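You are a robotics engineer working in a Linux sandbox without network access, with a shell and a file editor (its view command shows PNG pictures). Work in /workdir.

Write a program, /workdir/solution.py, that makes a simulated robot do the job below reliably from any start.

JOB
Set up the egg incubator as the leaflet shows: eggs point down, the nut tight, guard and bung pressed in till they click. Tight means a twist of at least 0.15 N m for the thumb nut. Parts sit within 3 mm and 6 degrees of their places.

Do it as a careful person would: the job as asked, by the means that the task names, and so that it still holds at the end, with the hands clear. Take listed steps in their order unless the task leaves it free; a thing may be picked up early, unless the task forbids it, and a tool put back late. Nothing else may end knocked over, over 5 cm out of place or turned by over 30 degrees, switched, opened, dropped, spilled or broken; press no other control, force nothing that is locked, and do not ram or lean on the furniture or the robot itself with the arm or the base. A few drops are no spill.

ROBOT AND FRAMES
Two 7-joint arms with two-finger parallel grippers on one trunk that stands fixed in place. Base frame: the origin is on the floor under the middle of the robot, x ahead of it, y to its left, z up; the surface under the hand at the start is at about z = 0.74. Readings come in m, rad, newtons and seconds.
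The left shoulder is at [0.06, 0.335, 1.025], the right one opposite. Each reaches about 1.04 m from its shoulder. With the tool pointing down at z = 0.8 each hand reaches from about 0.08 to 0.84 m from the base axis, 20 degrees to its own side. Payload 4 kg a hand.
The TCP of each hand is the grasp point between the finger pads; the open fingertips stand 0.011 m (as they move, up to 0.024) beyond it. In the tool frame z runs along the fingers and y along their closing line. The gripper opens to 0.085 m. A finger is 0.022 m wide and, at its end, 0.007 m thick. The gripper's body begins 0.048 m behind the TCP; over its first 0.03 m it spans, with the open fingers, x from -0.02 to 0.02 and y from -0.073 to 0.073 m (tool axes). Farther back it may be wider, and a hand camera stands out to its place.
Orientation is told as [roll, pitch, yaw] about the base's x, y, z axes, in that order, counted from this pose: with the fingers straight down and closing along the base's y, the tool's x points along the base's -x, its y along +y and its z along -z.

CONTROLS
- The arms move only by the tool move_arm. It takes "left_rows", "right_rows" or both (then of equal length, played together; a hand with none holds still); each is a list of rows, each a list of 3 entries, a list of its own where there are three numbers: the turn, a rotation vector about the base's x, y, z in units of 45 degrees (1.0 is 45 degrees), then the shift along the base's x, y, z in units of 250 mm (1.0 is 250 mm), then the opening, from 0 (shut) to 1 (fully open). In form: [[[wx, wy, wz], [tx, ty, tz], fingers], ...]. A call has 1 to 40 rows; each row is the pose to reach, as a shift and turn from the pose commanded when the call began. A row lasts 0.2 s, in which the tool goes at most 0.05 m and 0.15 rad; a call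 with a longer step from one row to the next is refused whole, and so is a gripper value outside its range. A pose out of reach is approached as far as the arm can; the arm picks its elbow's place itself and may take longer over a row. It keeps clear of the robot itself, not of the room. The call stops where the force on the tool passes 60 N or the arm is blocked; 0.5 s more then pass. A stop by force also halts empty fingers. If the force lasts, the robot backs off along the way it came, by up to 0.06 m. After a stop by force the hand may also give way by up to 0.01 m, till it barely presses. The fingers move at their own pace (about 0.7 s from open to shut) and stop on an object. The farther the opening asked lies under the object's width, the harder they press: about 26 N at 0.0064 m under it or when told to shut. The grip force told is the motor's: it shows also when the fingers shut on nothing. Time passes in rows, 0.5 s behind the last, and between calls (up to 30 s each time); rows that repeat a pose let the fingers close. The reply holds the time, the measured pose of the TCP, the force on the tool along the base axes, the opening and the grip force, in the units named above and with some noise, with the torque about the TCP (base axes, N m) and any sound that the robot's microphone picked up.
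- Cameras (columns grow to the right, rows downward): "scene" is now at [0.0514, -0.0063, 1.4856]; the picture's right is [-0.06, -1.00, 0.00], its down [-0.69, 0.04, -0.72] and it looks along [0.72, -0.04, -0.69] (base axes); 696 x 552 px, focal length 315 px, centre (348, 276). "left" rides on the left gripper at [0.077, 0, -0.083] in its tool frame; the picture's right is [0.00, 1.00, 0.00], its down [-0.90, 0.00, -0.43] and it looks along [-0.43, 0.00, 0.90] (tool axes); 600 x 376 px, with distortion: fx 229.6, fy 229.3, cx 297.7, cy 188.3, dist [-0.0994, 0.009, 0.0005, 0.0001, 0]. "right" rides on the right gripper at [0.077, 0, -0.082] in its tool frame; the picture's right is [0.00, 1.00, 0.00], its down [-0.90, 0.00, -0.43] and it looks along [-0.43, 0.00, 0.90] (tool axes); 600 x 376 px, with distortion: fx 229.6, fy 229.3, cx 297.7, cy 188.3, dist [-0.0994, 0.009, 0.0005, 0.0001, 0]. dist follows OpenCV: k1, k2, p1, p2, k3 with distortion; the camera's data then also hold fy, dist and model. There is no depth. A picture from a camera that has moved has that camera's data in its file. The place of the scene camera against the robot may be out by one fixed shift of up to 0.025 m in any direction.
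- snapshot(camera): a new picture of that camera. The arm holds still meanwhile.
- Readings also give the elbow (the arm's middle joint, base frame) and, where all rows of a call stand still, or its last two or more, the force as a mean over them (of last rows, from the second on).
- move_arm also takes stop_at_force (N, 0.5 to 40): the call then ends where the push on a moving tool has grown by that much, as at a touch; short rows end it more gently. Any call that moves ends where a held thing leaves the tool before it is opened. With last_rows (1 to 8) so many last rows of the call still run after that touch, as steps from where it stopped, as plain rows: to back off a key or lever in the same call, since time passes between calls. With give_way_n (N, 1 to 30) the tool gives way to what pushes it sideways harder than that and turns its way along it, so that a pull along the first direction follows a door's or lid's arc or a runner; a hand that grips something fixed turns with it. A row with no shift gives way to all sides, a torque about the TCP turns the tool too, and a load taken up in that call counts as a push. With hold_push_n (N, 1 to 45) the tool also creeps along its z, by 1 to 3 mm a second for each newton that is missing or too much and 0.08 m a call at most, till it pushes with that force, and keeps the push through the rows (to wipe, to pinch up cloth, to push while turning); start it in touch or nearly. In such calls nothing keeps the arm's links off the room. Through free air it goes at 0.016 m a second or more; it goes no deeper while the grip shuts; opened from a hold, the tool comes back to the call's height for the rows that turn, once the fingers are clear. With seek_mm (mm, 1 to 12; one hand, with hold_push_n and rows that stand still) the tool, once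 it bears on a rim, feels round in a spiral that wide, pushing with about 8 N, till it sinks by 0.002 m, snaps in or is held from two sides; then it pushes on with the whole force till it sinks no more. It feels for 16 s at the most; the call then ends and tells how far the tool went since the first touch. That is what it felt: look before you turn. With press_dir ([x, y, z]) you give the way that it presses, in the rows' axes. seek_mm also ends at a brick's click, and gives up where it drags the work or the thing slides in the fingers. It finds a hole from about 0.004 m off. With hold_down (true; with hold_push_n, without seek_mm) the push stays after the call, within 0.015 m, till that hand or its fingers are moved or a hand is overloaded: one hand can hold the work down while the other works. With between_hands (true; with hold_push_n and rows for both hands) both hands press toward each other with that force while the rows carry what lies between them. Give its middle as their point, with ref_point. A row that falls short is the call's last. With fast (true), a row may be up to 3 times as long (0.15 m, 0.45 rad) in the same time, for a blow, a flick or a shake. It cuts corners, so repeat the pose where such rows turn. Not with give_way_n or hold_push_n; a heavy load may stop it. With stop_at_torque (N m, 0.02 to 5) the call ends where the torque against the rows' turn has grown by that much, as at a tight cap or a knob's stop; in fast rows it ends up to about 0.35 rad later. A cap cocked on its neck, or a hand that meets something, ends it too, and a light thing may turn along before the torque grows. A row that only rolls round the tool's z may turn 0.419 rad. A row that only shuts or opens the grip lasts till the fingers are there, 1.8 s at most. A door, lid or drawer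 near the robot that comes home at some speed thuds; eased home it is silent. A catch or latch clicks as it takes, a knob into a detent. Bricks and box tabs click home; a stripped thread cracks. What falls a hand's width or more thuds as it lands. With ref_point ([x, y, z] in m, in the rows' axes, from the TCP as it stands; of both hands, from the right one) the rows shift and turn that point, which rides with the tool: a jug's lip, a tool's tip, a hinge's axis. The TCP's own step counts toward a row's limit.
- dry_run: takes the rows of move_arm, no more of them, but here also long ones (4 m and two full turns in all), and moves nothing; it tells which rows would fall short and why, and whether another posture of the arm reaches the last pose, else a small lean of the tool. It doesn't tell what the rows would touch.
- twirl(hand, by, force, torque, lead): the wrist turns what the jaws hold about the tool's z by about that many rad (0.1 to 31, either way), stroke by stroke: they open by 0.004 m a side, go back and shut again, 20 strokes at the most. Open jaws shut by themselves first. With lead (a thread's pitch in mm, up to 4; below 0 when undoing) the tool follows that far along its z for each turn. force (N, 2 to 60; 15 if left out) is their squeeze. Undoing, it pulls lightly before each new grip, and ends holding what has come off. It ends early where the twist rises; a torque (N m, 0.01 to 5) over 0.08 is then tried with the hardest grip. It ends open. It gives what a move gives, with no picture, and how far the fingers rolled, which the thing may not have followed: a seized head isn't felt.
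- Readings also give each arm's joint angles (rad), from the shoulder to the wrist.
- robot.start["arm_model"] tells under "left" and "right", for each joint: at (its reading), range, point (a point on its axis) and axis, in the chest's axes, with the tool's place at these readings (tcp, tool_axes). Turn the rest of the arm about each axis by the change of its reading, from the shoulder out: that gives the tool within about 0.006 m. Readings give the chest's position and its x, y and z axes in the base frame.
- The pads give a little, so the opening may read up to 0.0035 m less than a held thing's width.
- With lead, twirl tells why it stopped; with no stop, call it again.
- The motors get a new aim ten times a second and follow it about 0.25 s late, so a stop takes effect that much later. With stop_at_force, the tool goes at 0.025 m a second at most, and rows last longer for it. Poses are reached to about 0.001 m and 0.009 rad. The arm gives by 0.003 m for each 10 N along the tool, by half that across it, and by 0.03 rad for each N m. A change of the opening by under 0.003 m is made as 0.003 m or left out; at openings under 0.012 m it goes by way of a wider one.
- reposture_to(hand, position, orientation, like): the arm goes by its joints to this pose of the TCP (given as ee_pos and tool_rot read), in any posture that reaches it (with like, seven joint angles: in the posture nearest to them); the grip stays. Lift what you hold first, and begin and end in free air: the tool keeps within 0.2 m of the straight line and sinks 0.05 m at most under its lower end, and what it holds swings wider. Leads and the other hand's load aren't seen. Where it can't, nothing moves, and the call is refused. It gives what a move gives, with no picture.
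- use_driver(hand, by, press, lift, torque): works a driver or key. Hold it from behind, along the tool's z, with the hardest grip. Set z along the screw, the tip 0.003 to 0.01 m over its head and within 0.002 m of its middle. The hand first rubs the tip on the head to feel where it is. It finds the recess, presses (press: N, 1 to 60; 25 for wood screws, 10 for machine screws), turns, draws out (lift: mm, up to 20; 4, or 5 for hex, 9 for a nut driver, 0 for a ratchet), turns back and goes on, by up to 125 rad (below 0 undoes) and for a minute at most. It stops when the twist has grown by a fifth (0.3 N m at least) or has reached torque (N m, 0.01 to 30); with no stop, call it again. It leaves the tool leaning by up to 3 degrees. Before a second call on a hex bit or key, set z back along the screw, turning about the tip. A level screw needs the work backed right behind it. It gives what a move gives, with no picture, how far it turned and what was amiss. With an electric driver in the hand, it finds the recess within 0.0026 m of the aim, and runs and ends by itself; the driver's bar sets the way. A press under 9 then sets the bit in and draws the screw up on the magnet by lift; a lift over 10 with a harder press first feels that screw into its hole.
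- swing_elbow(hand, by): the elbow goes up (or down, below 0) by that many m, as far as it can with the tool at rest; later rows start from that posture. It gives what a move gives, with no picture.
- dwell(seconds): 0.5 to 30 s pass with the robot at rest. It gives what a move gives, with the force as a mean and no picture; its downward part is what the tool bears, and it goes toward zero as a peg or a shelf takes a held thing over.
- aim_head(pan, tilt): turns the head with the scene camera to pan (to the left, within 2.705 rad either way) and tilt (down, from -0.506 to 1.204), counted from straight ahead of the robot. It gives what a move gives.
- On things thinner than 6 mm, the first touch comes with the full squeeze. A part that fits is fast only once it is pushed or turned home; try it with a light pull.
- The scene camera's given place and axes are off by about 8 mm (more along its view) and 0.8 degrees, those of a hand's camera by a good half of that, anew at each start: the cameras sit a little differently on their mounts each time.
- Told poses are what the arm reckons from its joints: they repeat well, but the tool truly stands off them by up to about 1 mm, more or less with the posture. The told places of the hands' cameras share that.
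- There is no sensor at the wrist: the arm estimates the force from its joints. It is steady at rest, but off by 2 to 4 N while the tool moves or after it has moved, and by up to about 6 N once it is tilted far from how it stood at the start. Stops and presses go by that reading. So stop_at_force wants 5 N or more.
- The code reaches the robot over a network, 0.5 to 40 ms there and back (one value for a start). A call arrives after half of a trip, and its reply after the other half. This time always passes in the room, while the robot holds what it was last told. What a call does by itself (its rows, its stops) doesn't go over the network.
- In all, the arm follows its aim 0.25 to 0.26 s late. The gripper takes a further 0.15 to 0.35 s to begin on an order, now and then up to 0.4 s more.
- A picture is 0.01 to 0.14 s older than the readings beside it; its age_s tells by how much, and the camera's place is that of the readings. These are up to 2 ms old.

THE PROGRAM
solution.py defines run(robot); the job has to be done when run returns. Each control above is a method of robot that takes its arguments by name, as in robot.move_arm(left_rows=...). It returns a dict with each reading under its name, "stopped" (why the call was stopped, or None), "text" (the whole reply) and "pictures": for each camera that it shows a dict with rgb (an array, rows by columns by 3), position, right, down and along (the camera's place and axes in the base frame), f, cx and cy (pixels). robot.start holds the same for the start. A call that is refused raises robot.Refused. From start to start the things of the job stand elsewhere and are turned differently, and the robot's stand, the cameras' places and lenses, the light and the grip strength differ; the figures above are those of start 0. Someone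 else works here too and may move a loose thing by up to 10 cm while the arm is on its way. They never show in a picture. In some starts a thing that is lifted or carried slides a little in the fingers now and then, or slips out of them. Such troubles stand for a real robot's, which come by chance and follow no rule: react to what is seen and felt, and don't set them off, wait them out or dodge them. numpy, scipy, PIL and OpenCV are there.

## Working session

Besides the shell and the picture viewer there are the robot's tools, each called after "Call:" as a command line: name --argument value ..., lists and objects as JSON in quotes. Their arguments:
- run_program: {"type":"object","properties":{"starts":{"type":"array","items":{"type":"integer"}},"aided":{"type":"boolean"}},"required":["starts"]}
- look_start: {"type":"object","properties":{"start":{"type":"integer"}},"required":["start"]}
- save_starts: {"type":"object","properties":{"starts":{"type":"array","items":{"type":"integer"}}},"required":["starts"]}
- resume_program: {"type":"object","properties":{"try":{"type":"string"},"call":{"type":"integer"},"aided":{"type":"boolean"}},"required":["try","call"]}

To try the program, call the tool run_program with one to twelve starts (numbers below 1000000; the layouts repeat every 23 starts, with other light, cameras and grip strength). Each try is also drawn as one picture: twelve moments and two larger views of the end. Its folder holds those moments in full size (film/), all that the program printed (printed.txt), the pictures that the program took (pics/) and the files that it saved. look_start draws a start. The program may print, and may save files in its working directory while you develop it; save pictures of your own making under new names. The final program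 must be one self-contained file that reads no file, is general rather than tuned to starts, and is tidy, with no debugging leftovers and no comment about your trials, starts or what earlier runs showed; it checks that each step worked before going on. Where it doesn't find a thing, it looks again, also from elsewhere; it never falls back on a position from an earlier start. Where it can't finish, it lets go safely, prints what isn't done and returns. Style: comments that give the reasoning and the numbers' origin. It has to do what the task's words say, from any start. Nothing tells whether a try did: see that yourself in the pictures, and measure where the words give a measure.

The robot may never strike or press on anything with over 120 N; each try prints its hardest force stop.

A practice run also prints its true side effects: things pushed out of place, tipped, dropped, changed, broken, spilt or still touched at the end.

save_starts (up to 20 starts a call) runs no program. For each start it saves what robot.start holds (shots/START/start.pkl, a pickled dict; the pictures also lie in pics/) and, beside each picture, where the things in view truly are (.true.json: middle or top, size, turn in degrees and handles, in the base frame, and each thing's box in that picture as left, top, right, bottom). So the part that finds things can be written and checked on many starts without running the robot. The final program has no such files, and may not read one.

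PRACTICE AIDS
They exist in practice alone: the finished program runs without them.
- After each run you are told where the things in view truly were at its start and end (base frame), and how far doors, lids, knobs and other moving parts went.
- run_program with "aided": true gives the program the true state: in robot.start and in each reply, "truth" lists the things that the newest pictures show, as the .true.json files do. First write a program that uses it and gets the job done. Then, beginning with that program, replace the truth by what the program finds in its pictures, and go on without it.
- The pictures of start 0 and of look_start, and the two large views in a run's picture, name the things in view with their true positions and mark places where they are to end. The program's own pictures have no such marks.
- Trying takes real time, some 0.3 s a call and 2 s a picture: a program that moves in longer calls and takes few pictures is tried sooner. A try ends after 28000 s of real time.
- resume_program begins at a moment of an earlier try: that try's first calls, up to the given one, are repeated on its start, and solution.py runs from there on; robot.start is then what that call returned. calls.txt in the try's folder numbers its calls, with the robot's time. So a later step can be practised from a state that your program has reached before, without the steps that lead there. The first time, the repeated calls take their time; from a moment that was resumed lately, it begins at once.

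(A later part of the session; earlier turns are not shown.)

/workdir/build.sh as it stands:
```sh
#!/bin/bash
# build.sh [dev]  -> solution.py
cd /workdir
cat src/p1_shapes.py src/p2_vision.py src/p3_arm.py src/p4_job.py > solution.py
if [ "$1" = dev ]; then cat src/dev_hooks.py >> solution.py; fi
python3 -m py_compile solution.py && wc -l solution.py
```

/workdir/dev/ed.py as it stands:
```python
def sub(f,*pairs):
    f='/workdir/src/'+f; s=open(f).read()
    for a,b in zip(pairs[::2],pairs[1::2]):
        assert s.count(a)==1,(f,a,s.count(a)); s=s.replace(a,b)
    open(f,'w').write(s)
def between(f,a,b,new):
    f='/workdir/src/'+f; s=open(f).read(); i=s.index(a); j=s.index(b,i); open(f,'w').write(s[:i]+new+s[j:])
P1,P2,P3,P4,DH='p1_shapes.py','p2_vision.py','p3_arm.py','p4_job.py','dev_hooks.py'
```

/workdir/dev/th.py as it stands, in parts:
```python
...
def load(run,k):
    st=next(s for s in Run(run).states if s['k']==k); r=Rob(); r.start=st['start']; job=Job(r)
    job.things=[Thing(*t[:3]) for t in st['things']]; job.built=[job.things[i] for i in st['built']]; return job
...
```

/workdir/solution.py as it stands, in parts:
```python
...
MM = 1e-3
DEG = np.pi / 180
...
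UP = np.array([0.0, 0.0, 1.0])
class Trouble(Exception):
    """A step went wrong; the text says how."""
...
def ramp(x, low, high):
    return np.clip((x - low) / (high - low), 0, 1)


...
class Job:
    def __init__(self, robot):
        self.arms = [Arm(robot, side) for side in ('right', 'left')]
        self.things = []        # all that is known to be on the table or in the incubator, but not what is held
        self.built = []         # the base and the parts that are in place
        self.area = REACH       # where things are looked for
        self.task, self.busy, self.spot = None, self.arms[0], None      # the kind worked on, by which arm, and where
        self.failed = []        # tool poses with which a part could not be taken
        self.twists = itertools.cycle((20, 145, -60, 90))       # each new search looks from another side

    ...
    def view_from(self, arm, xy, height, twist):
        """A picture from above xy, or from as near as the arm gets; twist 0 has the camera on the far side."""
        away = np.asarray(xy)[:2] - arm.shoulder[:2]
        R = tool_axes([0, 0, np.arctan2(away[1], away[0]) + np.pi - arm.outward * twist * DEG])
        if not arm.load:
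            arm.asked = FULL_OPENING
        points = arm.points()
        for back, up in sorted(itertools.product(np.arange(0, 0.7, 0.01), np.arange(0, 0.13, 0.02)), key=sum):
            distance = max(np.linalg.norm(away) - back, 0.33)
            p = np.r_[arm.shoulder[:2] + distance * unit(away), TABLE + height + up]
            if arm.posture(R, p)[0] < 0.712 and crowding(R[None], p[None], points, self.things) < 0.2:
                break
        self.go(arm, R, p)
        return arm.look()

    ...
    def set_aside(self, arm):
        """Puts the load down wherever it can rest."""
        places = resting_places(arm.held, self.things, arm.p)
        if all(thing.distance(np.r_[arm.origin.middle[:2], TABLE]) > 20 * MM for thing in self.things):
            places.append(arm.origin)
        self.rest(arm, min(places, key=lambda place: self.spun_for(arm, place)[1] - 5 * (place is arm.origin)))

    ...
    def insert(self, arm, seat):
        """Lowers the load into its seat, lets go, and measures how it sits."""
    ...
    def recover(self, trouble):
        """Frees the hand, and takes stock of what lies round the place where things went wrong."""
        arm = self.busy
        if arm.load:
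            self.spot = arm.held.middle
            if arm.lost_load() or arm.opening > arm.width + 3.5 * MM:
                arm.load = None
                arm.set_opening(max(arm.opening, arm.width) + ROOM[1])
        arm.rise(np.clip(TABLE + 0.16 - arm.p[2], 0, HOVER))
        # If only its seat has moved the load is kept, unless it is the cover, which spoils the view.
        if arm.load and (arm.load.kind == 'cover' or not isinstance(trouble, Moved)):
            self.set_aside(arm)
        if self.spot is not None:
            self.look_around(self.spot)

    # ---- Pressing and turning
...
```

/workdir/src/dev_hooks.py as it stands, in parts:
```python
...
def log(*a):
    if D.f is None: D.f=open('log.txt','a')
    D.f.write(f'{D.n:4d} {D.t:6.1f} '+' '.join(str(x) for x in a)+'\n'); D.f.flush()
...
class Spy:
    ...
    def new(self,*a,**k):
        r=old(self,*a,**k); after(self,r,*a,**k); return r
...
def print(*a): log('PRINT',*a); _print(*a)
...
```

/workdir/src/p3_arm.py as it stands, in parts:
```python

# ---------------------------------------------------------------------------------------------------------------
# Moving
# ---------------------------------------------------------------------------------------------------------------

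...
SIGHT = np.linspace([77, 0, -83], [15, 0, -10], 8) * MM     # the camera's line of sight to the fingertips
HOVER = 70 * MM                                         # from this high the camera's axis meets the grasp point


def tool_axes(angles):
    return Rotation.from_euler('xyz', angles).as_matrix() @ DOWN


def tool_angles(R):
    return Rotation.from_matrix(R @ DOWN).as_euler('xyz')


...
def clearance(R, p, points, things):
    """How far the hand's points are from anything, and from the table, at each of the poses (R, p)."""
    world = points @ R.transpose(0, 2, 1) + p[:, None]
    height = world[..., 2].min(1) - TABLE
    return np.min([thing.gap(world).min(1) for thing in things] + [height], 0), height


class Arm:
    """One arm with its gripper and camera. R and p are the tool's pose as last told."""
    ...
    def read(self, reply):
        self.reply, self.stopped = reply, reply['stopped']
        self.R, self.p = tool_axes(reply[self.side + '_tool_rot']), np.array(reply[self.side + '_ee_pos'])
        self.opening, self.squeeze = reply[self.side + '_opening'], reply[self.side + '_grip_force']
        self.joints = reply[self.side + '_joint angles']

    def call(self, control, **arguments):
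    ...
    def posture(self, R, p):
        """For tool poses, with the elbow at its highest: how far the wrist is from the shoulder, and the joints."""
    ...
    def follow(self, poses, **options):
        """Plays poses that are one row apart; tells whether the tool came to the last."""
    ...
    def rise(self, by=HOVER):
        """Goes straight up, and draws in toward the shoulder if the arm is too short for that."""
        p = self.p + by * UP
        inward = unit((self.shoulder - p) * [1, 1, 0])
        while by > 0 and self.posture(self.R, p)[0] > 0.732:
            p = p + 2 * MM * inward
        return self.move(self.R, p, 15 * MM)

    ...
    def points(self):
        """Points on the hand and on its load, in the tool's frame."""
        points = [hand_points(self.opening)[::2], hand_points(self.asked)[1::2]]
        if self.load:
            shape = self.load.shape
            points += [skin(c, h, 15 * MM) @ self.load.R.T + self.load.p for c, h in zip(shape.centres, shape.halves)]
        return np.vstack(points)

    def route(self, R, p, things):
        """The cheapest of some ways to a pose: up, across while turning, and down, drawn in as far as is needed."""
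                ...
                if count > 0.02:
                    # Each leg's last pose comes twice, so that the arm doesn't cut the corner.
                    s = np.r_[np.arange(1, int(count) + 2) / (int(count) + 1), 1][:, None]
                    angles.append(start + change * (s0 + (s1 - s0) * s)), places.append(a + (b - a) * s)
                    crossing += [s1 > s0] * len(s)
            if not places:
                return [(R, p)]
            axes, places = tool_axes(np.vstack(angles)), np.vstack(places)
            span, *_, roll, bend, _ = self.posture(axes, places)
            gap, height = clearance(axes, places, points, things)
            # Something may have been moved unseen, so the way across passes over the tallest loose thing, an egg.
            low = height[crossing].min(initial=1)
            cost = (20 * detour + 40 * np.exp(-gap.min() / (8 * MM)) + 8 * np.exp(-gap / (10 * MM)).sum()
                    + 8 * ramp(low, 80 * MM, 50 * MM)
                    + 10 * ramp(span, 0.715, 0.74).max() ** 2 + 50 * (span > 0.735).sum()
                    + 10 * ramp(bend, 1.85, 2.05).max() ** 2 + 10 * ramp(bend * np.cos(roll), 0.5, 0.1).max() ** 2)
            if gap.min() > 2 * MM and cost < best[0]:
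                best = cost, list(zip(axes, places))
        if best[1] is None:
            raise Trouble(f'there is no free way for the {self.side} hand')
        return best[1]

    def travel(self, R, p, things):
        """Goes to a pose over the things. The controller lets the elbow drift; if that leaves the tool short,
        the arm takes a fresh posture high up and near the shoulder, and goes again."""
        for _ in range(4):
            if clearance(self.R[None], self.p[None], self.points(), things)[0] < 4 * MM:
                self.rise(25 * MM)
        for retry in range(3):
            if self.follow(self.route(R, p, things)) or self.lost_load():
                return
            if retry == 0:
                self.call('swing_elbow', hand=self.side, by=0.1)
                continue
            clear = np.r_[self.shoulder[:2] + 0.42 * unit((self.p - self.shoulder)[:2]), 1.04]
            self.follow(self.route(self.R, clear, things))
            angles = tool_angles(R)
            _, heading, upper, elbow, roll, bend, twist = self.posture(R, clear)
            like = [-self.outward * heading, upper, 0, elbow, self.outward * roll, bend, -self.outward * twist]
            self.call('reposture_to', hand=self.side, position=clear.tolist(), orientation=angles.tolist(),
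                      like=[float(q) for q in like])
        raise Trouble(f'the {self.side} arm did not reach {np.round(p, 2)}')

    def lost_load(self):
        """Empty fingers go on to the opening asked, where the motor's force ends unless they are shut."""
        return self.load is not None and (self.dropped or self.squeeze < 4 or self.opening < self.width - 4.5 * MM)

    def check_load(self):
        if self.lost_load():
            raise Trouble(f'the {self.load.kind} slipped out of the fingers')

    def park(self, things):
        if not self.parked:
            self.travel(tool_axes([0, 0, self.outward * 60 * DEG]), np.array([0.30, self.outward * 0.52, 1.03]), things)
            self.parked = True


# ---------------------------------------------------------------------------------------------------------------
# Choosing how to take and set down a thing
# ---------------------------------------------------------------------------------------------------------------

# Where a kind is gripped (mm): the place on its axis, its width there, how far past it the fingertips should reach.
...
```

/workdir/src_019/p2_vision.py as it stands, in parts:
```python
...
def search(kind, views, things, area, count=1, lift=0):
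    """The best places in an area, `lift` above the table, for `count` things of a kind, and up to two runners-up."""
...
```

View /workdir/runs/020_start105/film.png

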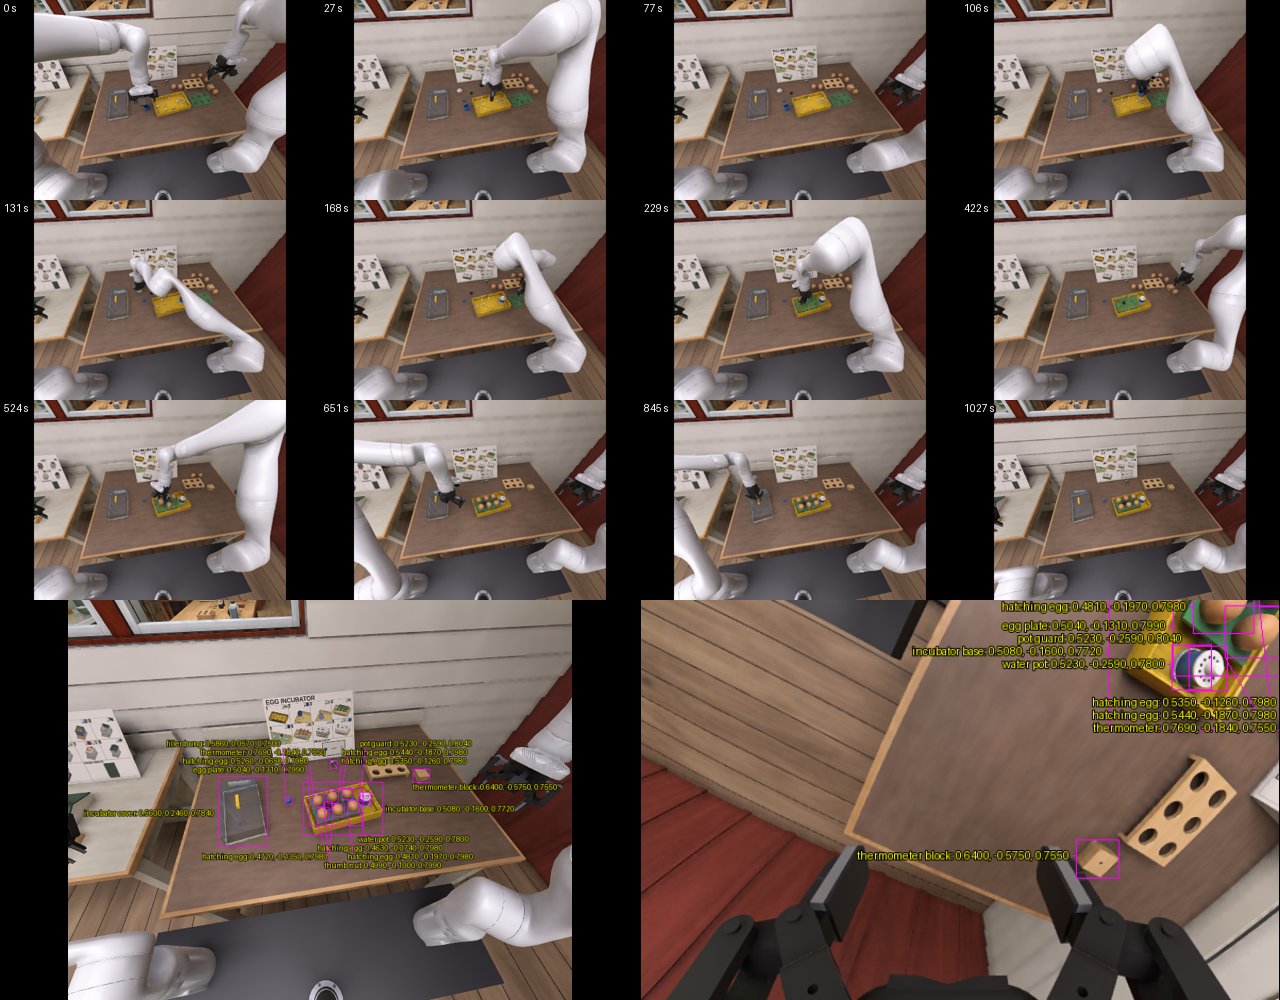

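```bash
cd /workdir && grep -E "move_ l|swing l|repos l|STEP" runs/020_start105/log.txt | cut -c1-200 | head -32
```

```text
   0    0.0 STEP 0 finding the parts cpu 0 real 0
   1    3.3    . move_ l 13  (300.0,520.7,1029.4) (-0.2,0.1,60.2) F (0.9,-2.8,3.8) op 85.1 0.1 q (-0.1,0.0,0.6,1.9,-0.0,1.2,2.8)   
  20   37.5    . move_ l 6  (410.3,358.7,970.6) (0.2,0.1,39.1) F (1.9,-3.3,3.1) op 85.1 0.0 q    
  22   39.8    . move_ l 8  (679.5,330.0,969.8) (0.1,-0.2,34.6) F (0.9,-0.4,3.3) op 85.1 0.0 q (0.1,0.8,0.3,0.9,-0.2,1.5,2.6)   
  24   41.8    . move_ l 7  (629.7,100.1,970.4) (0.0,0.0,12.5) F (1.4,-1.0,1.3) op 85.1 0.2 q    
  26   43.8    . move_ l 7  (389.6,101.1,969.8) (0.1,-0.1,-0.8) F (1.2,-0.4,0.7) op 85.1 0.0 q    
  28   46.9    . move_ l 9  (504.9,-163.2,869.7) (-0.4,0.2,-8.2) F (1.4,-0.1,1.9) op 85.1 0.1 q (0.9,1.0,0.1,0.8,-0.1,1.4,2.5)   
  30   50.5    . move_ l 14  (505.0,-161.8,870.0) (0.2,0.1,81.8) F (0.8,-1.4,1.9) op 85.1 0.0 q (0.9,1.0,0.4,0.8,-0.3,1.4,1.0)   
  32   53.9    . move_ l 14  (504.6,-162.3,870.1) (0.0,-0.2,171.5) F (1.0,-1.1,1.6) op 85.1 0.0 q (1.0,1.1,0.7,0.8,-0.6,1.4,-0.4)   
  34   76.7    . move_ l 19  (299.9,520.4,1030.5) (0.0,-0.1,60.0) F (1.8,-1.7,0.7) op 85.1 0.0 q (0.9,-0.1,1.5,1.9,0.1,1.2,2.7)   
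  38   84.7 STEP 1 the pot cpu 23 real 101
  60  119.9 STEP 2 the guard cpu 25 real 127
  87  161.2 STEP 3 the egg plate cpu 26 real 153
 109  197.3 STEP 4 the thumb nut cpu 28 real 182
 140  417.1 STEP 5 egg 1 cpu 31 real 457
 160  446.0 STEP 6 egg 2 cpu 32 real 486
 180  476.9 STEP 7 egg 3 cpu 36 real 522
 200  505.8 STEP 8 egg 4 cpu 38 real 549
 220  536.8 STEP 9 egg 5 cpu 40 real 580
 240  566.9 STEP 10 egg 6 cpu 41 real 610
 264  604.5 STEP 11 the cover cpu 44 real 655
 266  612.7    . move_ l 19  (581.7,269.6,905.4) (0.1,-7.6,-176.2) F (1.7,-0.4,0.5) op 23.6 0.0 q (2.8,-0.8,2.4,1.3,0.5,1.3,-0.5)   
 268  613.7    . move_ l 2  (580.1,271.5,891.8) (0.1,-7.5,-176.2) F (1.3,-1.3,-0.1) op 23.6 0.1 q    
 269  614.7    . move_ l 2  (581.2,270.0,881.6) (0.1,-7.5,-176.7) F (1.4,-1.9,0.5) op 23.6 0.0 q    
 270  617.4    . move_ l 11 {'stop_at_force': 10} (581.0,270.2,835.9) (-0.4,-7.5,-176.1) F (0.9,-1.1,0.9) op 23.6 0.1 q    
 272  618.8    . move_ l 1  (581.0,270.3,835.9) (-0.3,-7.5,-176.1) F (0.7,-1.0,0.8) op 14.0 24.8 q    
 273  620.5    . move_ l 6  (581.4,270.8,906.1) (-0.3,-7.4,-176.1) F (0.5,-1.7,-1.3) op 14.0 25.6 q    
 274  624.3    . move_ l 19  (540.9,37.6,976.0) (-0.1,-7.6,-124.8) F (0.3,-1.7,-1.8) op 14.0 25.4 q (3.1,-1.1,1.6,1.2,1.0,1.7,-2.1)   ['left hand out of reach, approached as far as the arm can: row 11
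 275  625.2    . swing l 0 {'by': 0.1} (540.7,38.3,976.1) (-0.1,-7.6,-124.4) F (0.6,-2.3,-1.8) op 14.0 25.3 q    ['left hand out of reach, approached as far as the arm can: row 1']
 276  626.2    . move_ l 7  (540.6,36.7,976.1) (-0.1,-7.6,-124.4) F (0.8,-2.3,-2.0) op 14.0 25.6 q    ['left hand out of reach, approached as far as the arm can: row 1 (row 1: joint 1 at its end (1 is
 277  627.8    . move_ l 5  (419.9,112.4,1039.9) (-0.1,-7.6,-124.2) F (0.6,-0.8,-2.7) op 14.0 24.8 q    
 279  628.7    . move_ l 2  (420.3,112.2,1039.8) (-0.1,-7.6,-124.2) F (0.6,-0.8,-2.8) op 14.0 25.6 q    
```

```bash
cd /workdir && cat > dev/joints.py <<'EOF'
import re,glob,sys,numpy as np
for f in sorted(sum([glob.glob(f'/workdir/runs/{g}/log.txt') for g in sys.argv[1:]],[])):
    Q={'l':[],'r':[]}; rep=0; sw=0; short=0
    for l in open(f):
        m=re.search(r'\. (\w+) ([lr]) .* q \(([^)]*)\)',l)
        if m: Q[m[2]].append([float(x) for x in m[3].split(',')])
        rep+=' repos ' in l or 'REFUSED repos' in l; sw+=' swing ' in l; short+='out of reach' in l
    s=''
    for h in 'rl':
        q=np.array(Q[h])
        if len(q): s+=f' | {h}: q1 {q[:,0].min():5.1f}..{q[:,0].max():4.1f} q2 {q[:,1].min():5.1f} ({(q[:,1]<-0.15).sum():2d}) q3 {q[:,2].min():5.1f}..{q[:,2].max():4.1f}'
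    print(f.split('/')[3].ljust(14),s,'| repos',rep,'swing',sw,'short',short)
EOF
python3 dev/joints.py '01[3-9]_*' '020_*'; python3 - <<'EOF'
import pickle
s=pickle.load(open('/workdir/shots/0/start.pkl','rb'))
print(s['arm_model']['left'])
EOF
```

```text
013_start1      | r: q1  -1.9.. 0.8 q2   0.0 ( 0) q3  -1.7.. 0.2 | l: q1  -1.6.. 2.8 q2  -1.0 ( 2) q3  -2.0.. 2.1 | repos 1 swing 1 short 3
013_start15     | r: q1  -1.4.. 1.2 q2   0.0 ( 0) q3  -0.8.. 1.0 | l: q1  -1.9.. 0.5 q2   0.1 ( 0) q3  -1.9.. 0.1 | repos 0 swing 0 short 0
013_start17     | r: q1  -3.1.. 0.6 q2  -1.4 (15) q3  -2.6.. 0.1 | l: q1  -1.9.. 0.6 q2   0.1 ( 0) q3  -2.1.. 0.2 | repos 1 swing 1 short 3
013_start18     | r: q1  -1.8.. 0.7 q2  -0.1 ( 0) q3  -1.8.. 0.4 | l: q1  -0.5.. 3.1 q2  -1.0 ( 3) q3  -0.1.. 2.5 | repos 1 swing 1 short 3
013_start2      | r: q1  -1.4.. 0.9 q2  -0.1 ( 0) q3  -1.0.. 1.1 | l: q1  -1.3.. 1.0 q2   0.0 ( 0) q3  -0.7.. 0.1 | repos 0 swing 0 short 0
013_start8      | r: q1  -0.4.. 1.3 q2  -0.1 ( 0) q3  -0.6.. 1.2 | l: q1  -0.5.. 1.0 q2   0.0 ( 0) q3  -0.3.. 1.0 | repos 0 swing 0 short 0
013_start9      | r: q1  -1.9.. 1.0 q2   0.0 ( 0) q3  -1.8.. 0.7 | l: q1  -1.9.. 0.6 q2   0.0 ( 0) q3  -1.7.. 0.1 | repos 0 swing 0 short 0
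014_start1      | r: q1  -0.8.. 1.0 q2   0.0 ( 0) q3  -0.5.. 0.6 | l: q1  -1.9.. 0.9 q2   0.0 ( 0) q3  -1.4.. 1.0 | repos 0 swing 0 short 0
014_start10     | r: q1  -1.8.. 0.9 q2   0.0 ( 0) q3  -1.3.. 1.0 | l: q1  -0.8.. 0.9 q2   0.0 ( 0) q3  -0.5.. 0.6 | repos 0 swing 0 short 0
014_start11     | r: q1  -2.8.. 0.9 q2  -1.2 ( 8) q3  -2.7.. 0.3 | l: q1  -0.8.. 0.8 q2   0.0 ( 0) q3  -0.5.. 0.3 | repos 0 swing 0 short 0
014_start12     | r: q1  -1.9.. 0.2 q2   0.4 ( 0) q3  -1.6..-0.2 | l: q1  -0.8.. 0.7 q2   0.0 ( 0) q3  -0.5.. 0.0 | repos 0 swing 0 short 0
014_start13     | r: q1  -1.9.. 1.0 q2   0.0 ( 0) q3  -1.5.. 0.5 | l: q1  -1.5.. 1.0 q2   0.0 ( 0) q3  -0.8.. 0.7 | repos 0 swing 0 short 0
014_start17     | r: q1  -3.1.. 0.5 q2  -1.4 (13) q3  -2.4.. 0.1 | l: q1  -1.9.. 0.5 q2   0.0 ( 0) q3  -1.7.. 0.2 | repos 1 swing 1 short 3
014_start3      | r: q1  -0.2.. 0.9 q2  -0.0 ( 0) q3   0.2.. 0.9 | l: q1  -0.7.. 1.0 q2   0.0 ( 0) q3  -0.4.. 0.3 | repos 0 swing 0 short 0
014_start4      | r: q1  -1.9.. 0.8 q2   0.0 ( 0) q3  -1.5.. 0.7 | l: q1  -1.6.. 0.7 q2   0.0 ( 0) q3  -1.0.. 0.3 | repos 0 swing 0 short 0
014_start5      | r: q1  -0.6.. 3.1 q2  -1.2 ( 6) q3  -0.4.. 2.4 | l: q1  -1.4.. 1.1 q2   0.0 ( 0) q3  -0.8.. 0.6 | repos 1 swing 1 short 3
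014_start6      | r: q1  -1.9.. 0.8 q2   0.0 ( 0) q3  -1.8.. 0.4 | l: q1  -1.4.. 0.9 q2   0.0 ( 0) q3  -0.7.. 0.6 | repos 0 swing 0 short 0
014_start7      | r: q1  -1.7.. 0.6 q2   0.0 ( 0) q3  -1.1.. 0.5 | l: q1  -1.4.. 1.2 q2  -0.2 ( 1) q3  -0.8.. 1.5 | repos 0 swing 1 short 1
014_start9      | r: q1  -1.8.. 0.2 q2   0.5 ( 0) q3  -1.7..-0.3 | l: q1  -1.9.. 0.6 q2   0.0 ( 0) q3  -1.5.. 0.1 | repos 0 swing 0 short 0
015_start10     | r: q1  -1.1.. 0.4 q2   0.0 ( 0) q3  -0.6.. 0.6 | repos 0 swing 0 short 0
016_start12     | r: q1  -1.9.. 0.8 q2   0.0 ( 0) q3  -1.6.. 0.6 | l: q1  -1.9.. 0.8 q2   0.0 ( 0) q3  -1.4.. 0.1 | repos 0 swing 0 short 0
016_start14     | r: q1  -1.9.. 0.6 q2   0.1 ( 0) q3  -1.7.. 0.2 | l: q1  -1.8.. 1.0 q2   0.0 ( 0) q3  -1.3.. 0.6 | repos 0 swing 0 short 0
016_start16     | r: q1  -1.9.. 0.9 q2   0.0 ( 0) q3  -1.7.. 0.5 | l: q1  -0.5.. 1.0 q2   0.0 ( 0) q3  -0.3.. 0.6 | repos 0 swing 0 short 0
016_start19     | r: q1  -1.8.. 3.1 q2  -1.4 ( 7) q3  -2.0.. 2.9 | l: q1  -0.6.. 1.3 q2   0.0 ( 0) q3  -0.2.. 0.8 | repos 1 swing 1 short 3
016_start20     | r: q1  -3.1.. 0.4 q2  -1.3 (16) q3  -2.3.. 0.1 | l: q1  -0.7.. 0.8 q2   0.0 ( 0) q3  -0.2.. 0.6 | repos 1 swing 1 short 3
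016_start21     | r: q1  -1.9.. 0.5 q2   0.0 ( 0) q3  -1.7.. 0.7 | l: q1  -0.6.. 0.8 q2   0.0 ( 0) q3  -0.3.. 0.8 | repos 0 swing 0 short 0
016_start22     | r: q1  -1.9.. 0.6 q2   0.1 ( 0) q3  -1.7.. 0.4 | l: q1  -0.9.. 0.8 q2   0.0 ( 0) q3  -0.2.. 0.3 | repos 0 swing 0 short 0
016_start3      | r: q1  -1.9.. 1.1 q2   0.0 ( 0) q3  -1.8.. 1.1 | l: q1  -1.9.. 0.7 q2   0.0 ( 0) q3  -1.9.. 0.1 | repos 0 swing 0 short 0
017_start12     | r: q1  -1.9.. 1.0 q2   0.1 ( 0) q3  -1.7.. 0.7 | l: q1  -1.9.. 0.7 q2   0.0 ( 0) q3  -1.4.. 0.1 | repos 0 swing 0 short 0
017_start22     | r: q1  -1.9.. 0.9 q2   0.0 ( 0) q3  -1.7.. 1.1 | l: q1  -0.7.. 0.8 q2   0.0 ( 0) q3  -0.3.. 0.3 | repos 0 swing 0 short 0
017_start24     | r: q1  -0.3.. 3.1 q2  -1.3 ( 9) q3  -0.2.. 2.5 | l: q1  -0.8.. 3.1 q2  -1.2 (18) q3  -0.6.. 2.6 | repos 6 swing 6 short 18
017_start27     | r: q1  -1.9.. 0.9 q2   0.1 ( 0) q3  -1.7.. 0.5 | l: q1  -1.3.. 0.7 q2   0.0 ( 0) q3  -0.6.. 0.4 | repos 0 swing 0 short 0
017_start30     | r: q1  -1.9.. 0.6 q2   0.0 ( 0) q3  -1.4.. 0.5 | l: q1  -1.9.. 1.4 q2   0.0 ( 0) q3  -1.8.. 0.9 | repos 0 swing 1 short 1
017_start38     | r: q1  -1.9.. 3.1 q2  -1.3 ( 5) q3  -2.2.. 1.9 | l: q1  -1.9.. 1.4 q2   0.0 ( 0) q3  -2.1.. 0.6 | repos 1 swing 1 short 3
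018_start0      | r: q1  -1.8.. 0.5 q2   0.3 ( 0) q3  -1.9..-0.1 | l: q1  -1.0.. 0.7 q2   0.0 ( 0) q3  -0.4.. 0.5 | repos 0 swing 0 short 0
018_start13     | r: q1  -1.9.. 0.5 q2   0.3 ( 0) q3  -1.9..-0.0 | l: q1  -1.4.. 0.8 q2   0.0 ( 0) q3  -0.7.. 0.1 | repos 0 swing 0 short 0
018_start15     | r: q1  -1.9.. 0.6 q2   0.0 ( 0) q3  -1.8.. 0.3 | l: q1  -1.9.. 0.4 q2   0.3 ( 0) q3  -2.1..-0.3 | repos 0 swing 0 short 0
018_start18     | r: q1  -1.7.. 0.4 q2   0.5 ( 0) q3  -2.1..-0.3 | l: q1  -0.5.. 3.1 q2  -1.0 ( 6) q3  -0.1.. 2.5 | repos 1 swing 1 short 4
018_start2      | r: q1  -1.5.. 0.4 q2   0.1 ( 0) q3  -1.0.. 0.2 | l: q1  -1.9.. 0.9 q2   0.0 ( 0) q3  -1.6..-0.0 | repos 0 swing 0 short 0
018_start3      | r: q1  -0.2.. 1.2 q2  -0.0 ( 0) q3   0.2.. 1.5 | l: q1  -0.7.. 0.8 q2   0.0 ( 0) q3  -0.4.. 0.5 | repos 0 swing 0 short 0
018_start5      | r: q1  -0.7.. 0.8 q2   0.0 ( 0) q3  -0.2.. 0.4 | l: q1  -1.4.. 0.6 q2   0.0 ( 0) q3  -0.8.. 0.2 | repos 0 swing 0 short 0
018_start8      | r: q1  -0.3.. 1.5 q2  -0.4 ( 2) q3   0.3.. 1.5 | l: q1  -0.5.. 1.2 q2  -0.4 ( 1) q3  -0.3.. 1.4 | repos 0 swing 0 short 0
019_start12     | r: q1  -1.9.. 0.2 q2   0.4 ( 0) q3  -2.0.. 0.0 | l: q1  -1.9.. 0.7 q2   0.0 ( 0) q3  -1.6.. 0.1 | repos 0 swing 0 short 0
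019_start38     | r: q1  -1.7.. 1.0 q2   0.0 ( 0) q3  -1.1.. 0.5 | l: q1  -1.9.. 0.6 q2   0.0 ( 0) q3  -1.8.. 0.0 | repos 0 swing 0 short 0
019_start8      | r: q1  -0.4.. 1.1 q2  -0.2 ( 1) q3  -0.1.. 1.5 | l: q1  -0.5.. 1.0 q2   0.0 ( 0) q3  -0.3.. 0.8 | repos 0 swing 0 short 0
019_start9      | r: q1  -1.9.. 0.2 q2   0.5 ( 0) q3  -2.0..-0.3 | l: q1  -1.9.. 0.7 q2   0.0 ( 0) q3  -1.7.. 0.1 | repos 0 swing 0 short 0
020_start100    | r: q1  -1.9.. 3.1 q2  -1.3 (10) q3  -1.4.. 2.6 | l: q1  -1.0.. 3.1 q2  -1.4 ( 3) q3  -0.7.. 1.6 | repos 2 swing 2 short 6
020_start101    | r: q1  -1.9.. 0.6 q2   0.1 ( 0) q3  -1.6.. 0.6 | l: q1  -1.9.. 0.7 q2   0.0 ( 0) q3  -1.5.. 0.1 | repos 0 swing 0 short 0
020_start102    | r: q1  -1.8.. 0.8 q2   0.0 ( 0) q3  -1.8.. 0.8 | l: q1  -0.5.. 1.0 q2   0.0 ( 0) q3  -0.3.. 0.8 | repos 0 swing 0 short 0
020_start103    | r: q1  -1.9.. 1.0 q2   0.0 ( 0) q3  -1.6.. 0.6 | l: q1  -0.7.. 0.9 q2   0.0 ( 0) q3  -0.5.. 0.5 | repos 0 swing 0 short 0
020_start104    | r: q1  -1.9.. 1.0 q2   0.0 ( 0) q3  -1.7.. 0.6 | l: q1  -0.8.. 0.8 q2   0.0 ( 0) q3  -0.3.. 0.4 | repos 0 swing 0 short 0
020_start105    | r: q1  -0.7.. 1.1 q2   0.0 ( 0) q3  -0.5.. 1.3 | l: q1  -0.1.. 3.1 q2  -1.3 (51) q3   0.1.. 2.4 | repos 11 swing 11 short 33
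{'at': [0.06807, 0.57334, -0.60615, 1.26938, 0.32044, 1.3905, 2.48762], 'range': [[-3.05433, 3.05433], [-2.19911, 2.19911], [-3.05433, 3.05433], [0.03491, 2.53073], [-3.05433, 3.05433], [-2.04204, 2.04204], [-3.05433, 3.05433]], 'point': [[0.06, 0.33, -0.1284], [0.0604, 0.3354, 0.0], [0.1747, 0.334, 0.1767], [0.2851, 0.3212, 0.3554], [0.4446, 0.1914, 0.3206], [0.5273, 0.1279, 0.302], [0.5277, 0.1276, 0.1345]], 'axis': [[0.0, 0.0, -1.0], [0.068, 0.9977, 0.0], [0.5412, -0.0369, 0.8401], [0.5333, 0.7874, -0.309], [0.7815, -0.5985, -0.1764], [0.6082, 0.7938, 0.0011], [0.003, -0.001, -1.0]], 'slides': [False, False, False, False, False, False, False], 'tcp': [0.5281, 0.1274, -0.0075], 'tool_axes': [[-1.0, -0.0003, -0.003], [-0.0002, 1.0, -0.001], [0.003, -0.001, -1.0]]}
```

```bash
cd /workdir && python3 - <<'EOF'
import re,glob,pickle,numpy as np
ext={'l':[],'r':[]}
for f in glob.glob('/workdir/runs/0[12]*/log.txt'):
    for l in open(f):
        m=re.search(r'\. move_ ([lr]) \d+ (?:\{.*?\})? ?\(([^)]*)\) \(([^)]*)\)',l)
        if m: ext[m[1]].append([float(x) for x in (m[2]+','+m[3]).split(',')])
for h in 'lr':
    a=np.array(ext[h]); print(h,a.min(0),a.max(0))
    k=np.argsort(a[:,1]*(1 if h=='l' else -1))[:400:40]; print(a[k].round())
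for s in range(23):
    st=pickle.load(open(f'/workdir/shots/{s}/start.pkl','rb'))
    print(s,np.round(st['left_ee_pos'],2),np.round(st['left_joint angles'][:3],2),np.round(st['right_ee_pos'],2),np.round(st['right_joint angles'][:3],2))
EOF
cat dev/resume.py
```

```text
l [ 263.8 -498.4  766.5  -30.1  -53.6 -180. ] [ 919.6  734.8 1040.3   21.9   53.3  180. ]
[[ 507. -498.  850.   -0.   53.  100.]
 [ 438. -167.  883.    0.   -8. -132.]
 [ 506. -158.  902.    0.   -7.  -81.]
 [ 585. -142.  896.   -0.   -8.  -90.]
 [ 564. -136.  870.    0.   -0.  177.]
 [ 581. -123.  915.    0.    8.  105.]
 [ 476. -119.  870.    0.    0.   -8.]
 [ 604. -117.  951.   -0.   15.  108.]
 [ 578. -110.  842.    1.   15.   93.]
 [ 526. -108.  816.    0.   38.   47.]]
r [ 197.3 -686.   765.7  -30.3  -53.  -180. ] [ 919.4  176.7 1041.1   28.4   53.6  180. ]
[[ 423.  177.  844.    0.   15.  -45.]
 [ 550.  135.  828.    0.   -7.  120.]
 [ 604.  125.  890.    0.    8. -138.]
 [ 654.  107.  894.   -0.   22.  172.]
 [ 516.  102.  869.   -0.    0. -176.]
 [ 512.   94.  855.   -0.   -0.  -47.]
 [ 536.   82.  828.    0.   15.  -45.]
 [ 578.   78.  773.    0.    0.  -90.]
 [ 508.   68.  851.    0.    0.  120.]
 [ 590.   64.  848.   -0.    0.  120.]]
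0 [0.53 0.13 1.02] [ 0.07  0.57 -0.61] [ 0.48 -0.25  1.05] [-0.51  0.49 -1.09]
1 [0.48 0.26 1.  ] [-0.16  0.36 -0.45] [ 0.52 -0.14  1.02] [ 0.02  0.56 -0.64]
2 [0.52 0.16 1.  ] [-0.04  0.54 -0.64] [ 0.48 -0.25  1.07] [-0.54  0.53 -1.2 ]
3 [0.52 0.15 1.02] [ 0.08  0.52 -0.48] [ 0.49 -0.38  1.04] [0.66 0.49 1.23]
4 [0.53 0.1  1.02] [ 0.18  0.6  -0.52] [ 0.49 -0.39  1.06] [0.5  0.39 0.95]
5 [0.5  0.22 1.01] [-0.23  0.48 -0.74] [ 0.45 -0.11  1.07] [ 0.19  0.35 -0.46]
6 [0.48 0.25 0.99] [-0.4   0.48 -0.88] [ 0.45 -0.11  1.04] [ 0.09  0.39 -0.61]
7 [0.52 0.16 1.03] [ 0.    0.52 -0.61] [ 0.5  -0.21  1.03] [-0.3   0.52 -0.92]
8 [0.54 0.01 1.08] [ 0.47  0.71 -0.32] [ 0.46 -0.4   1.07] [0.69 0.39 1.27]
9 [0.44 0.14 1.05] [ 0.04  0.35 -0.61] [ 0.45 -0.31  1.07] [-0.85  0.59 -1.52]
10 [0.52 0.15 1.02] [ 0.04  0.54 -0.58] [ 0.42 -0.2   1.08] [-0.52  0.39 -1.25]
11 [0.5  0.21 1.02] [-0.15  0.44 -0.62] [ 0.5  -0.22  1.03] [-0.38  0.57 -1.09]
12 [0.53 0.12 0.99] [ 0.08  0.6  -0.6 ] [ 0.45 -0.3   1.09] [-0.77  0.53 -1.42]
13 [0.53 0.13 1.02] [ 0.04  0.58 -0.65] [ 0.46 -0.29  1.07] [-0.74  0.58 -1.44]
14 [0.44 0.15 1.07] [ 0.15  0.29 -0.42] [ 0.49 -0.23  1.02] [-0.45  0.56 -1.11]
15 [0.5  0.2  1.02] [-0.39  0.66 -1.2 ] [ 0.43 -0.15  1.07] [-0.1   0.33 -0.75]
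16 [0.46 0.06 1.07] [ 0.3   0.44 -0.47] [ 0.46 -0.29  1.09] [-0.73  0.53 -1.38]
17 [0.49 0.22 1.01] [-0.47  0.67 -1.26] [ 0.51 -0.18  1.  ] [-0.16  0.57 -0.82]
18 [0.45 0.1  1.05] [ 0.24  0.39 -0.44] [ 0.46 -0.29  1.03] [-0.74  0.67 -1.49]
19 [0.44 0.13 1.06] [ 0.12  0.34 -0.52] [ 0.47 -0.28  1.04] [-0.71  0.64 -1.44]
20 [0.45 0.1  1.04] [ 0.24  0.39 -0.43] [ 0.49 -0.24  1.07] [-0.49  0.54 -1.19]
21 [0.49 0.23 1.05] [-0.06  0.37 -0.42] [ 0.5  -0.22  1.02] [-0.39  0.57 -1.08]
22 [0.45 0.1  1.08] [ 0.26  0.37 -0.42] [ 0.45 -0.31  1.08] [-0.85  0.56 -1.5 ]
import sys,pickle,zlib,base64,subprocess
subprocess.run(['/workdir/build.sh','dev'])
st=next(s for s in pickle.load(open(f'/workdir/runs/{sys.argv[1]}/dev.pkl','rb'))['states'] if s['k']==int(sys.argv[2]))
s=open('/workdir/solution.py').read().replace('RESUME = None','RESUME = '+repr(base64.b64encode(zlib.compress(pickle.dumps(st))).decode()))
if len(sys.argv)>3: s=s.replace('ONLY = None','ONLY = '+sys.argv[3])
open('/workdir/solution.py','w').write(s); print('call',st['n'])
```

```bash
cd /workdir && python3 - <<'EOF'
from PIL import Image
import glob
ims=[Image.open(sorted(glob.glob(f'shots/{s}/pics/*scene.png'))[0]).resize((464,368)) for s in (0,3,5,9,13,17)]
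m=Image.new('RGB',(464*3,368*2))
for k,i in enumerate(ims): m.paste(i,(464*(k%3),368*(k//3)))
m.save('pics/m1.png')
EOF
```

```text
(no output)
```

View /workdir/pics/m1.png

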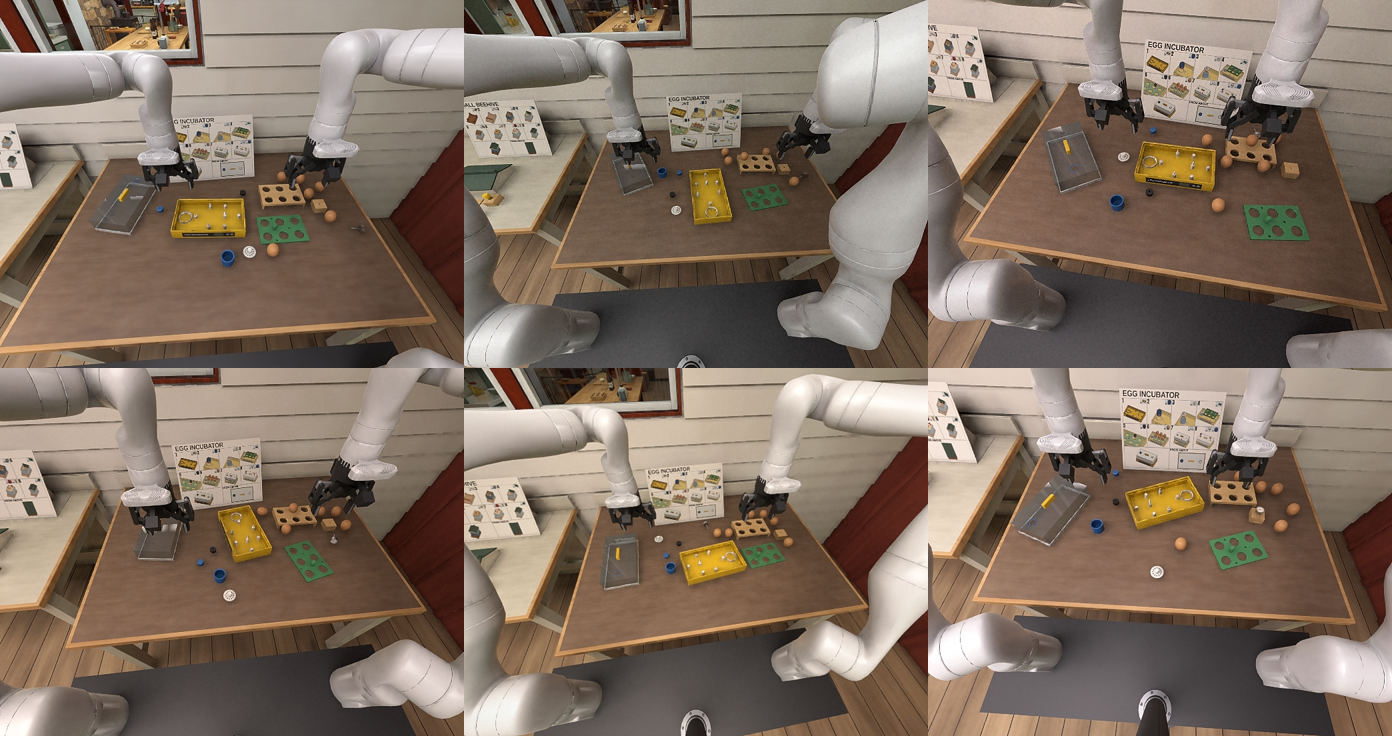

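```bash
cd /workdir && python3 - <<'EOF'
exec(open('dev/ed.py').read())
sub(P3,
"""            span, *_, roll, bend, _ = self.posture(axes, places)
""",
"""            span, _, upper, _, roll, bend, _ = self.posture(axes, places)
""",
"""                    + 8 * ramp(low, 80 * MM, 50 * MM)
""",
"""                    + 8 * ramp(low, 80 * MM, 50 * MM) + 100 * max(0.1 - upper.min(), 0)       # see unwind
""")
between(P3,"    def travel(self","    def lost_load",'''    def travel(self, R, p, things):
        """Goes to a pose over the things. The controller lets the elbow drift, which may leave the tool short."""
        for _ in range(4):
            if clearance(self.R[None], self.p[None], self.points(), things)[0] < 4 * MM:
                self.rise(25 * MM)
        for retry in range(3):
            if retry == 2 or self.joints[1] < -0.1:
                self.unwind(things)
            elif retry == 1:
                self.call('swing_elbow', hand=self.side, by=0.1)
            if self.lost_load() or self.follow(self.route(R, p, things)) or self.lost_load():
                return
        raise Trouble(f'the {self.side} arm did not reach {np.round(p, 2)}')

    def aside(self, distance, height):
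        """An upright tool pose out of the other arm's way, this far from the shoulder, with the wrist untwisted."""
        heading = self.outward * 40 * DEG
        xy = self.shoulder[:2] + distance * np.array([np.cos(heading), np.sin(heading)])
        return tool_axes([0, 0, heading + np.pi]), np.r_[xy, height]

    def park(self, things):
        if not self.parked:
            self.travel(*self.aside(*PARKED), things)
            self.parked = True

    def unwind(self, things):
        """Gives the arm its usual posture back.

        Where the upper arm is upright, joints 1 and 3 share an axis. Passing there, the shoulder may flip over, after
        which joint 1 runs into its end; and only there can it be turned back without the tool swinging wide.
        """
        self.follow(self.route(*self.aside(0.3, 1.03), things))
        self.call('swing_elbow', hand=self.side, by=0.2)
        R, p = self.aside(*PARKED)
        _, heading, upper, elbow, _, bend, _ = self.posture(R, p)
        self.call('reposture_to', hand=self.side, position=p.tolist(), orientation=tool_angles(R).tolist(),
                  like=[float(q) for q in (-self.outward * heading, upper, 0, elbow, 0, bend, 0)])

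''')
s=open('src/p3_arm.py').read()
i=s.index("    def park(self, things):", s.index("def check_load")); j=s.index("\n\n# ------",i)
s=s[:i].rstrip('\n')+'\n'+s[j:]
s=s.replace("""HOVER = 70 * MM                                         # from this high the camera's axis meets the grasp point
""","""HOVER = 70 * MM                                         # from this high the camera's axis meets the grasp point
PARKED = 0.445, 0.98                                    # so far out and so high, the upper arm leans by 0.35 rad
""")
open('src/p3_arm.py','w').write(s)
sub(P4,"distance = max(np.linalg.norm(away) - back, 0.33)","distance = max(np.linalg.norm(away) - back, 0.35)",
"""            self.set_aside(arm)
        if self.spot is not None:""",
"""            self.set_aside(arm)
            if not isinstance(trouble, Moved):      # the same grip would end the same way
                self.failed.append((arm.R, arm.p - HOVER * UP))
        if self.spot is not None:""",
"# tool poses with which a part could not be taken","# tool poses with which a part could not be taken or brought in")
EOF
sed -n 215,275p src/p3_arm.py; ./build.sh dev; python3 - <<'EOF'
import sys,pickle,numpy as np
sys.path.insert(0,'/workdir')
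import solution as S
class R: start=pickle.load(open('/workdir/shots/0/start.pkl','rb'))
for side in('left','right'):
    a=S.Arm(R,side)
    for d,h in (S.PARKED,(0.3,1.03)):
        R_,p=a.aside(d,h); print(side,p.round(3),np.round(a.posture(R_,p),2))
EOF
```

```text
                    + 10 * ramp(span, 0.715, 0.74).max() ** 2 + 50 * (span > 0.735).sum()
                    + 10 * ramp(bend, 1.85, 2.05).max() ** 2 + 10 * ramp(bend * np.cos(roll), 0.5, 0.1).max() ** 2)
            if gap.min() > 2 * MM and cost < best[0]:
                best = cost, list(zip(axes, places))
        if best[1] is None:
            raise Trouble(f'there is no free way for the {self.side} hand')
        return best[1]

    def travel(self, R, p, things):
        """Goes to a pose over the things. The controller lets the elbow drift, which may leave the tool short."""
        for _ in range(4):
            if clearance(self.R[None], self.p[None], self.points(), things)[0] < 4 * MM:
                self.rise(25 * MM)
        for retry in range(3):
            if retry == 2 or self.joints[1] < -0.1:
                self.unwind(things)
            elif retry == 1:
                self.call('swing_elbow', hand=self.side, by=0.1)
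            if self.lost_load() or self.follow(self.route(R, p, things)) or self.lost_load():
                return
        raise Trouble(f'the {self.side} arm did not reach {np.round(p, 2)}')

    def aside(self, distance, height):
        """An upright tool pose out of the other arm's way, this far from the shoulder, with the wrist untwisted."""
        heading = self.outward * 40 * DEG
        xy = self.shoulder[:2] + distance * np.array([np.cos(heading), np.sin(heading)])
        return tool_axes([0, 0, heading + np.pi]), np.r_[xy, height]

    def park(self, things):
        if not self.parked:
            self.travel(*self.aside(*PARKED), things)
            self.parked = True

    def unwind(self, things):
        """Gives the arm its usual posture back.

        Where the upper arm is upright, joints 1 and 3 share an axis. Passing there, the shoulder may flip over, after
        which joint 1 runs into its end; and only there can it be turned back without the tool swinging wide.
        """
        self.follow(self.route(*self.aside(0.3, 1.03), things))
        self.call('swing_elbow', hand=self.side, by=0.2)
        R, p = self.aside(*PARKED)
        _, heading, upper, elbow, _, bend, _ = self.posture(R, p)
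        self.call('reposture_to', hand=self.side, position=p.tolist(), orientation=tool_angles(R).tolist(),
                  like=[float(q) for q in (-self.outward * heading, upper, 0, elbow, 0, bend, 0)])

    def lost_load(self):
        """Empty fingers go on to the opening asked, where the motor's force ends unless they are shut."""
        return self.load is not None and (self.dropped or self.squeeze < 4 or self.opening < self.width - 4.5 * MM)

    def check_load(self):
        if self.lost_load():
            raise Trouble(f'the {self.load.kind} slipped out of the fingers')


# ---------------------------------------------------------------------------------------------------------------
# Choosing how to take and set down a thing
# ---------------------------------------------------------------------------------------------------------------

# Where a kind is gripped (mm): the place on its axis, its width there, how far past it the fingertips should reach.
# The second places on pot, nut and bung keep the fingers off the table when such a part has fallen upside down.
2023 solution.py
left [0.401 0.621 0.98 ] [0.52 0.7  0.38 1.6  0.   1.16 0.  ]
left [0.29  0.528 1.03 ] [0.43 0.7  0.01 1.9  0.   1.23 0.  ]
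right [ 0.398 -0.621  0.98 ] [ 0.52 -0.7   0.38  1.6  -0.    1.16 -0.  ]
right [ 0.287 -0.528  1.03 ] [ 0.43 -0.7   0.01  1.9  -0.    1.23 -0.  ]
```

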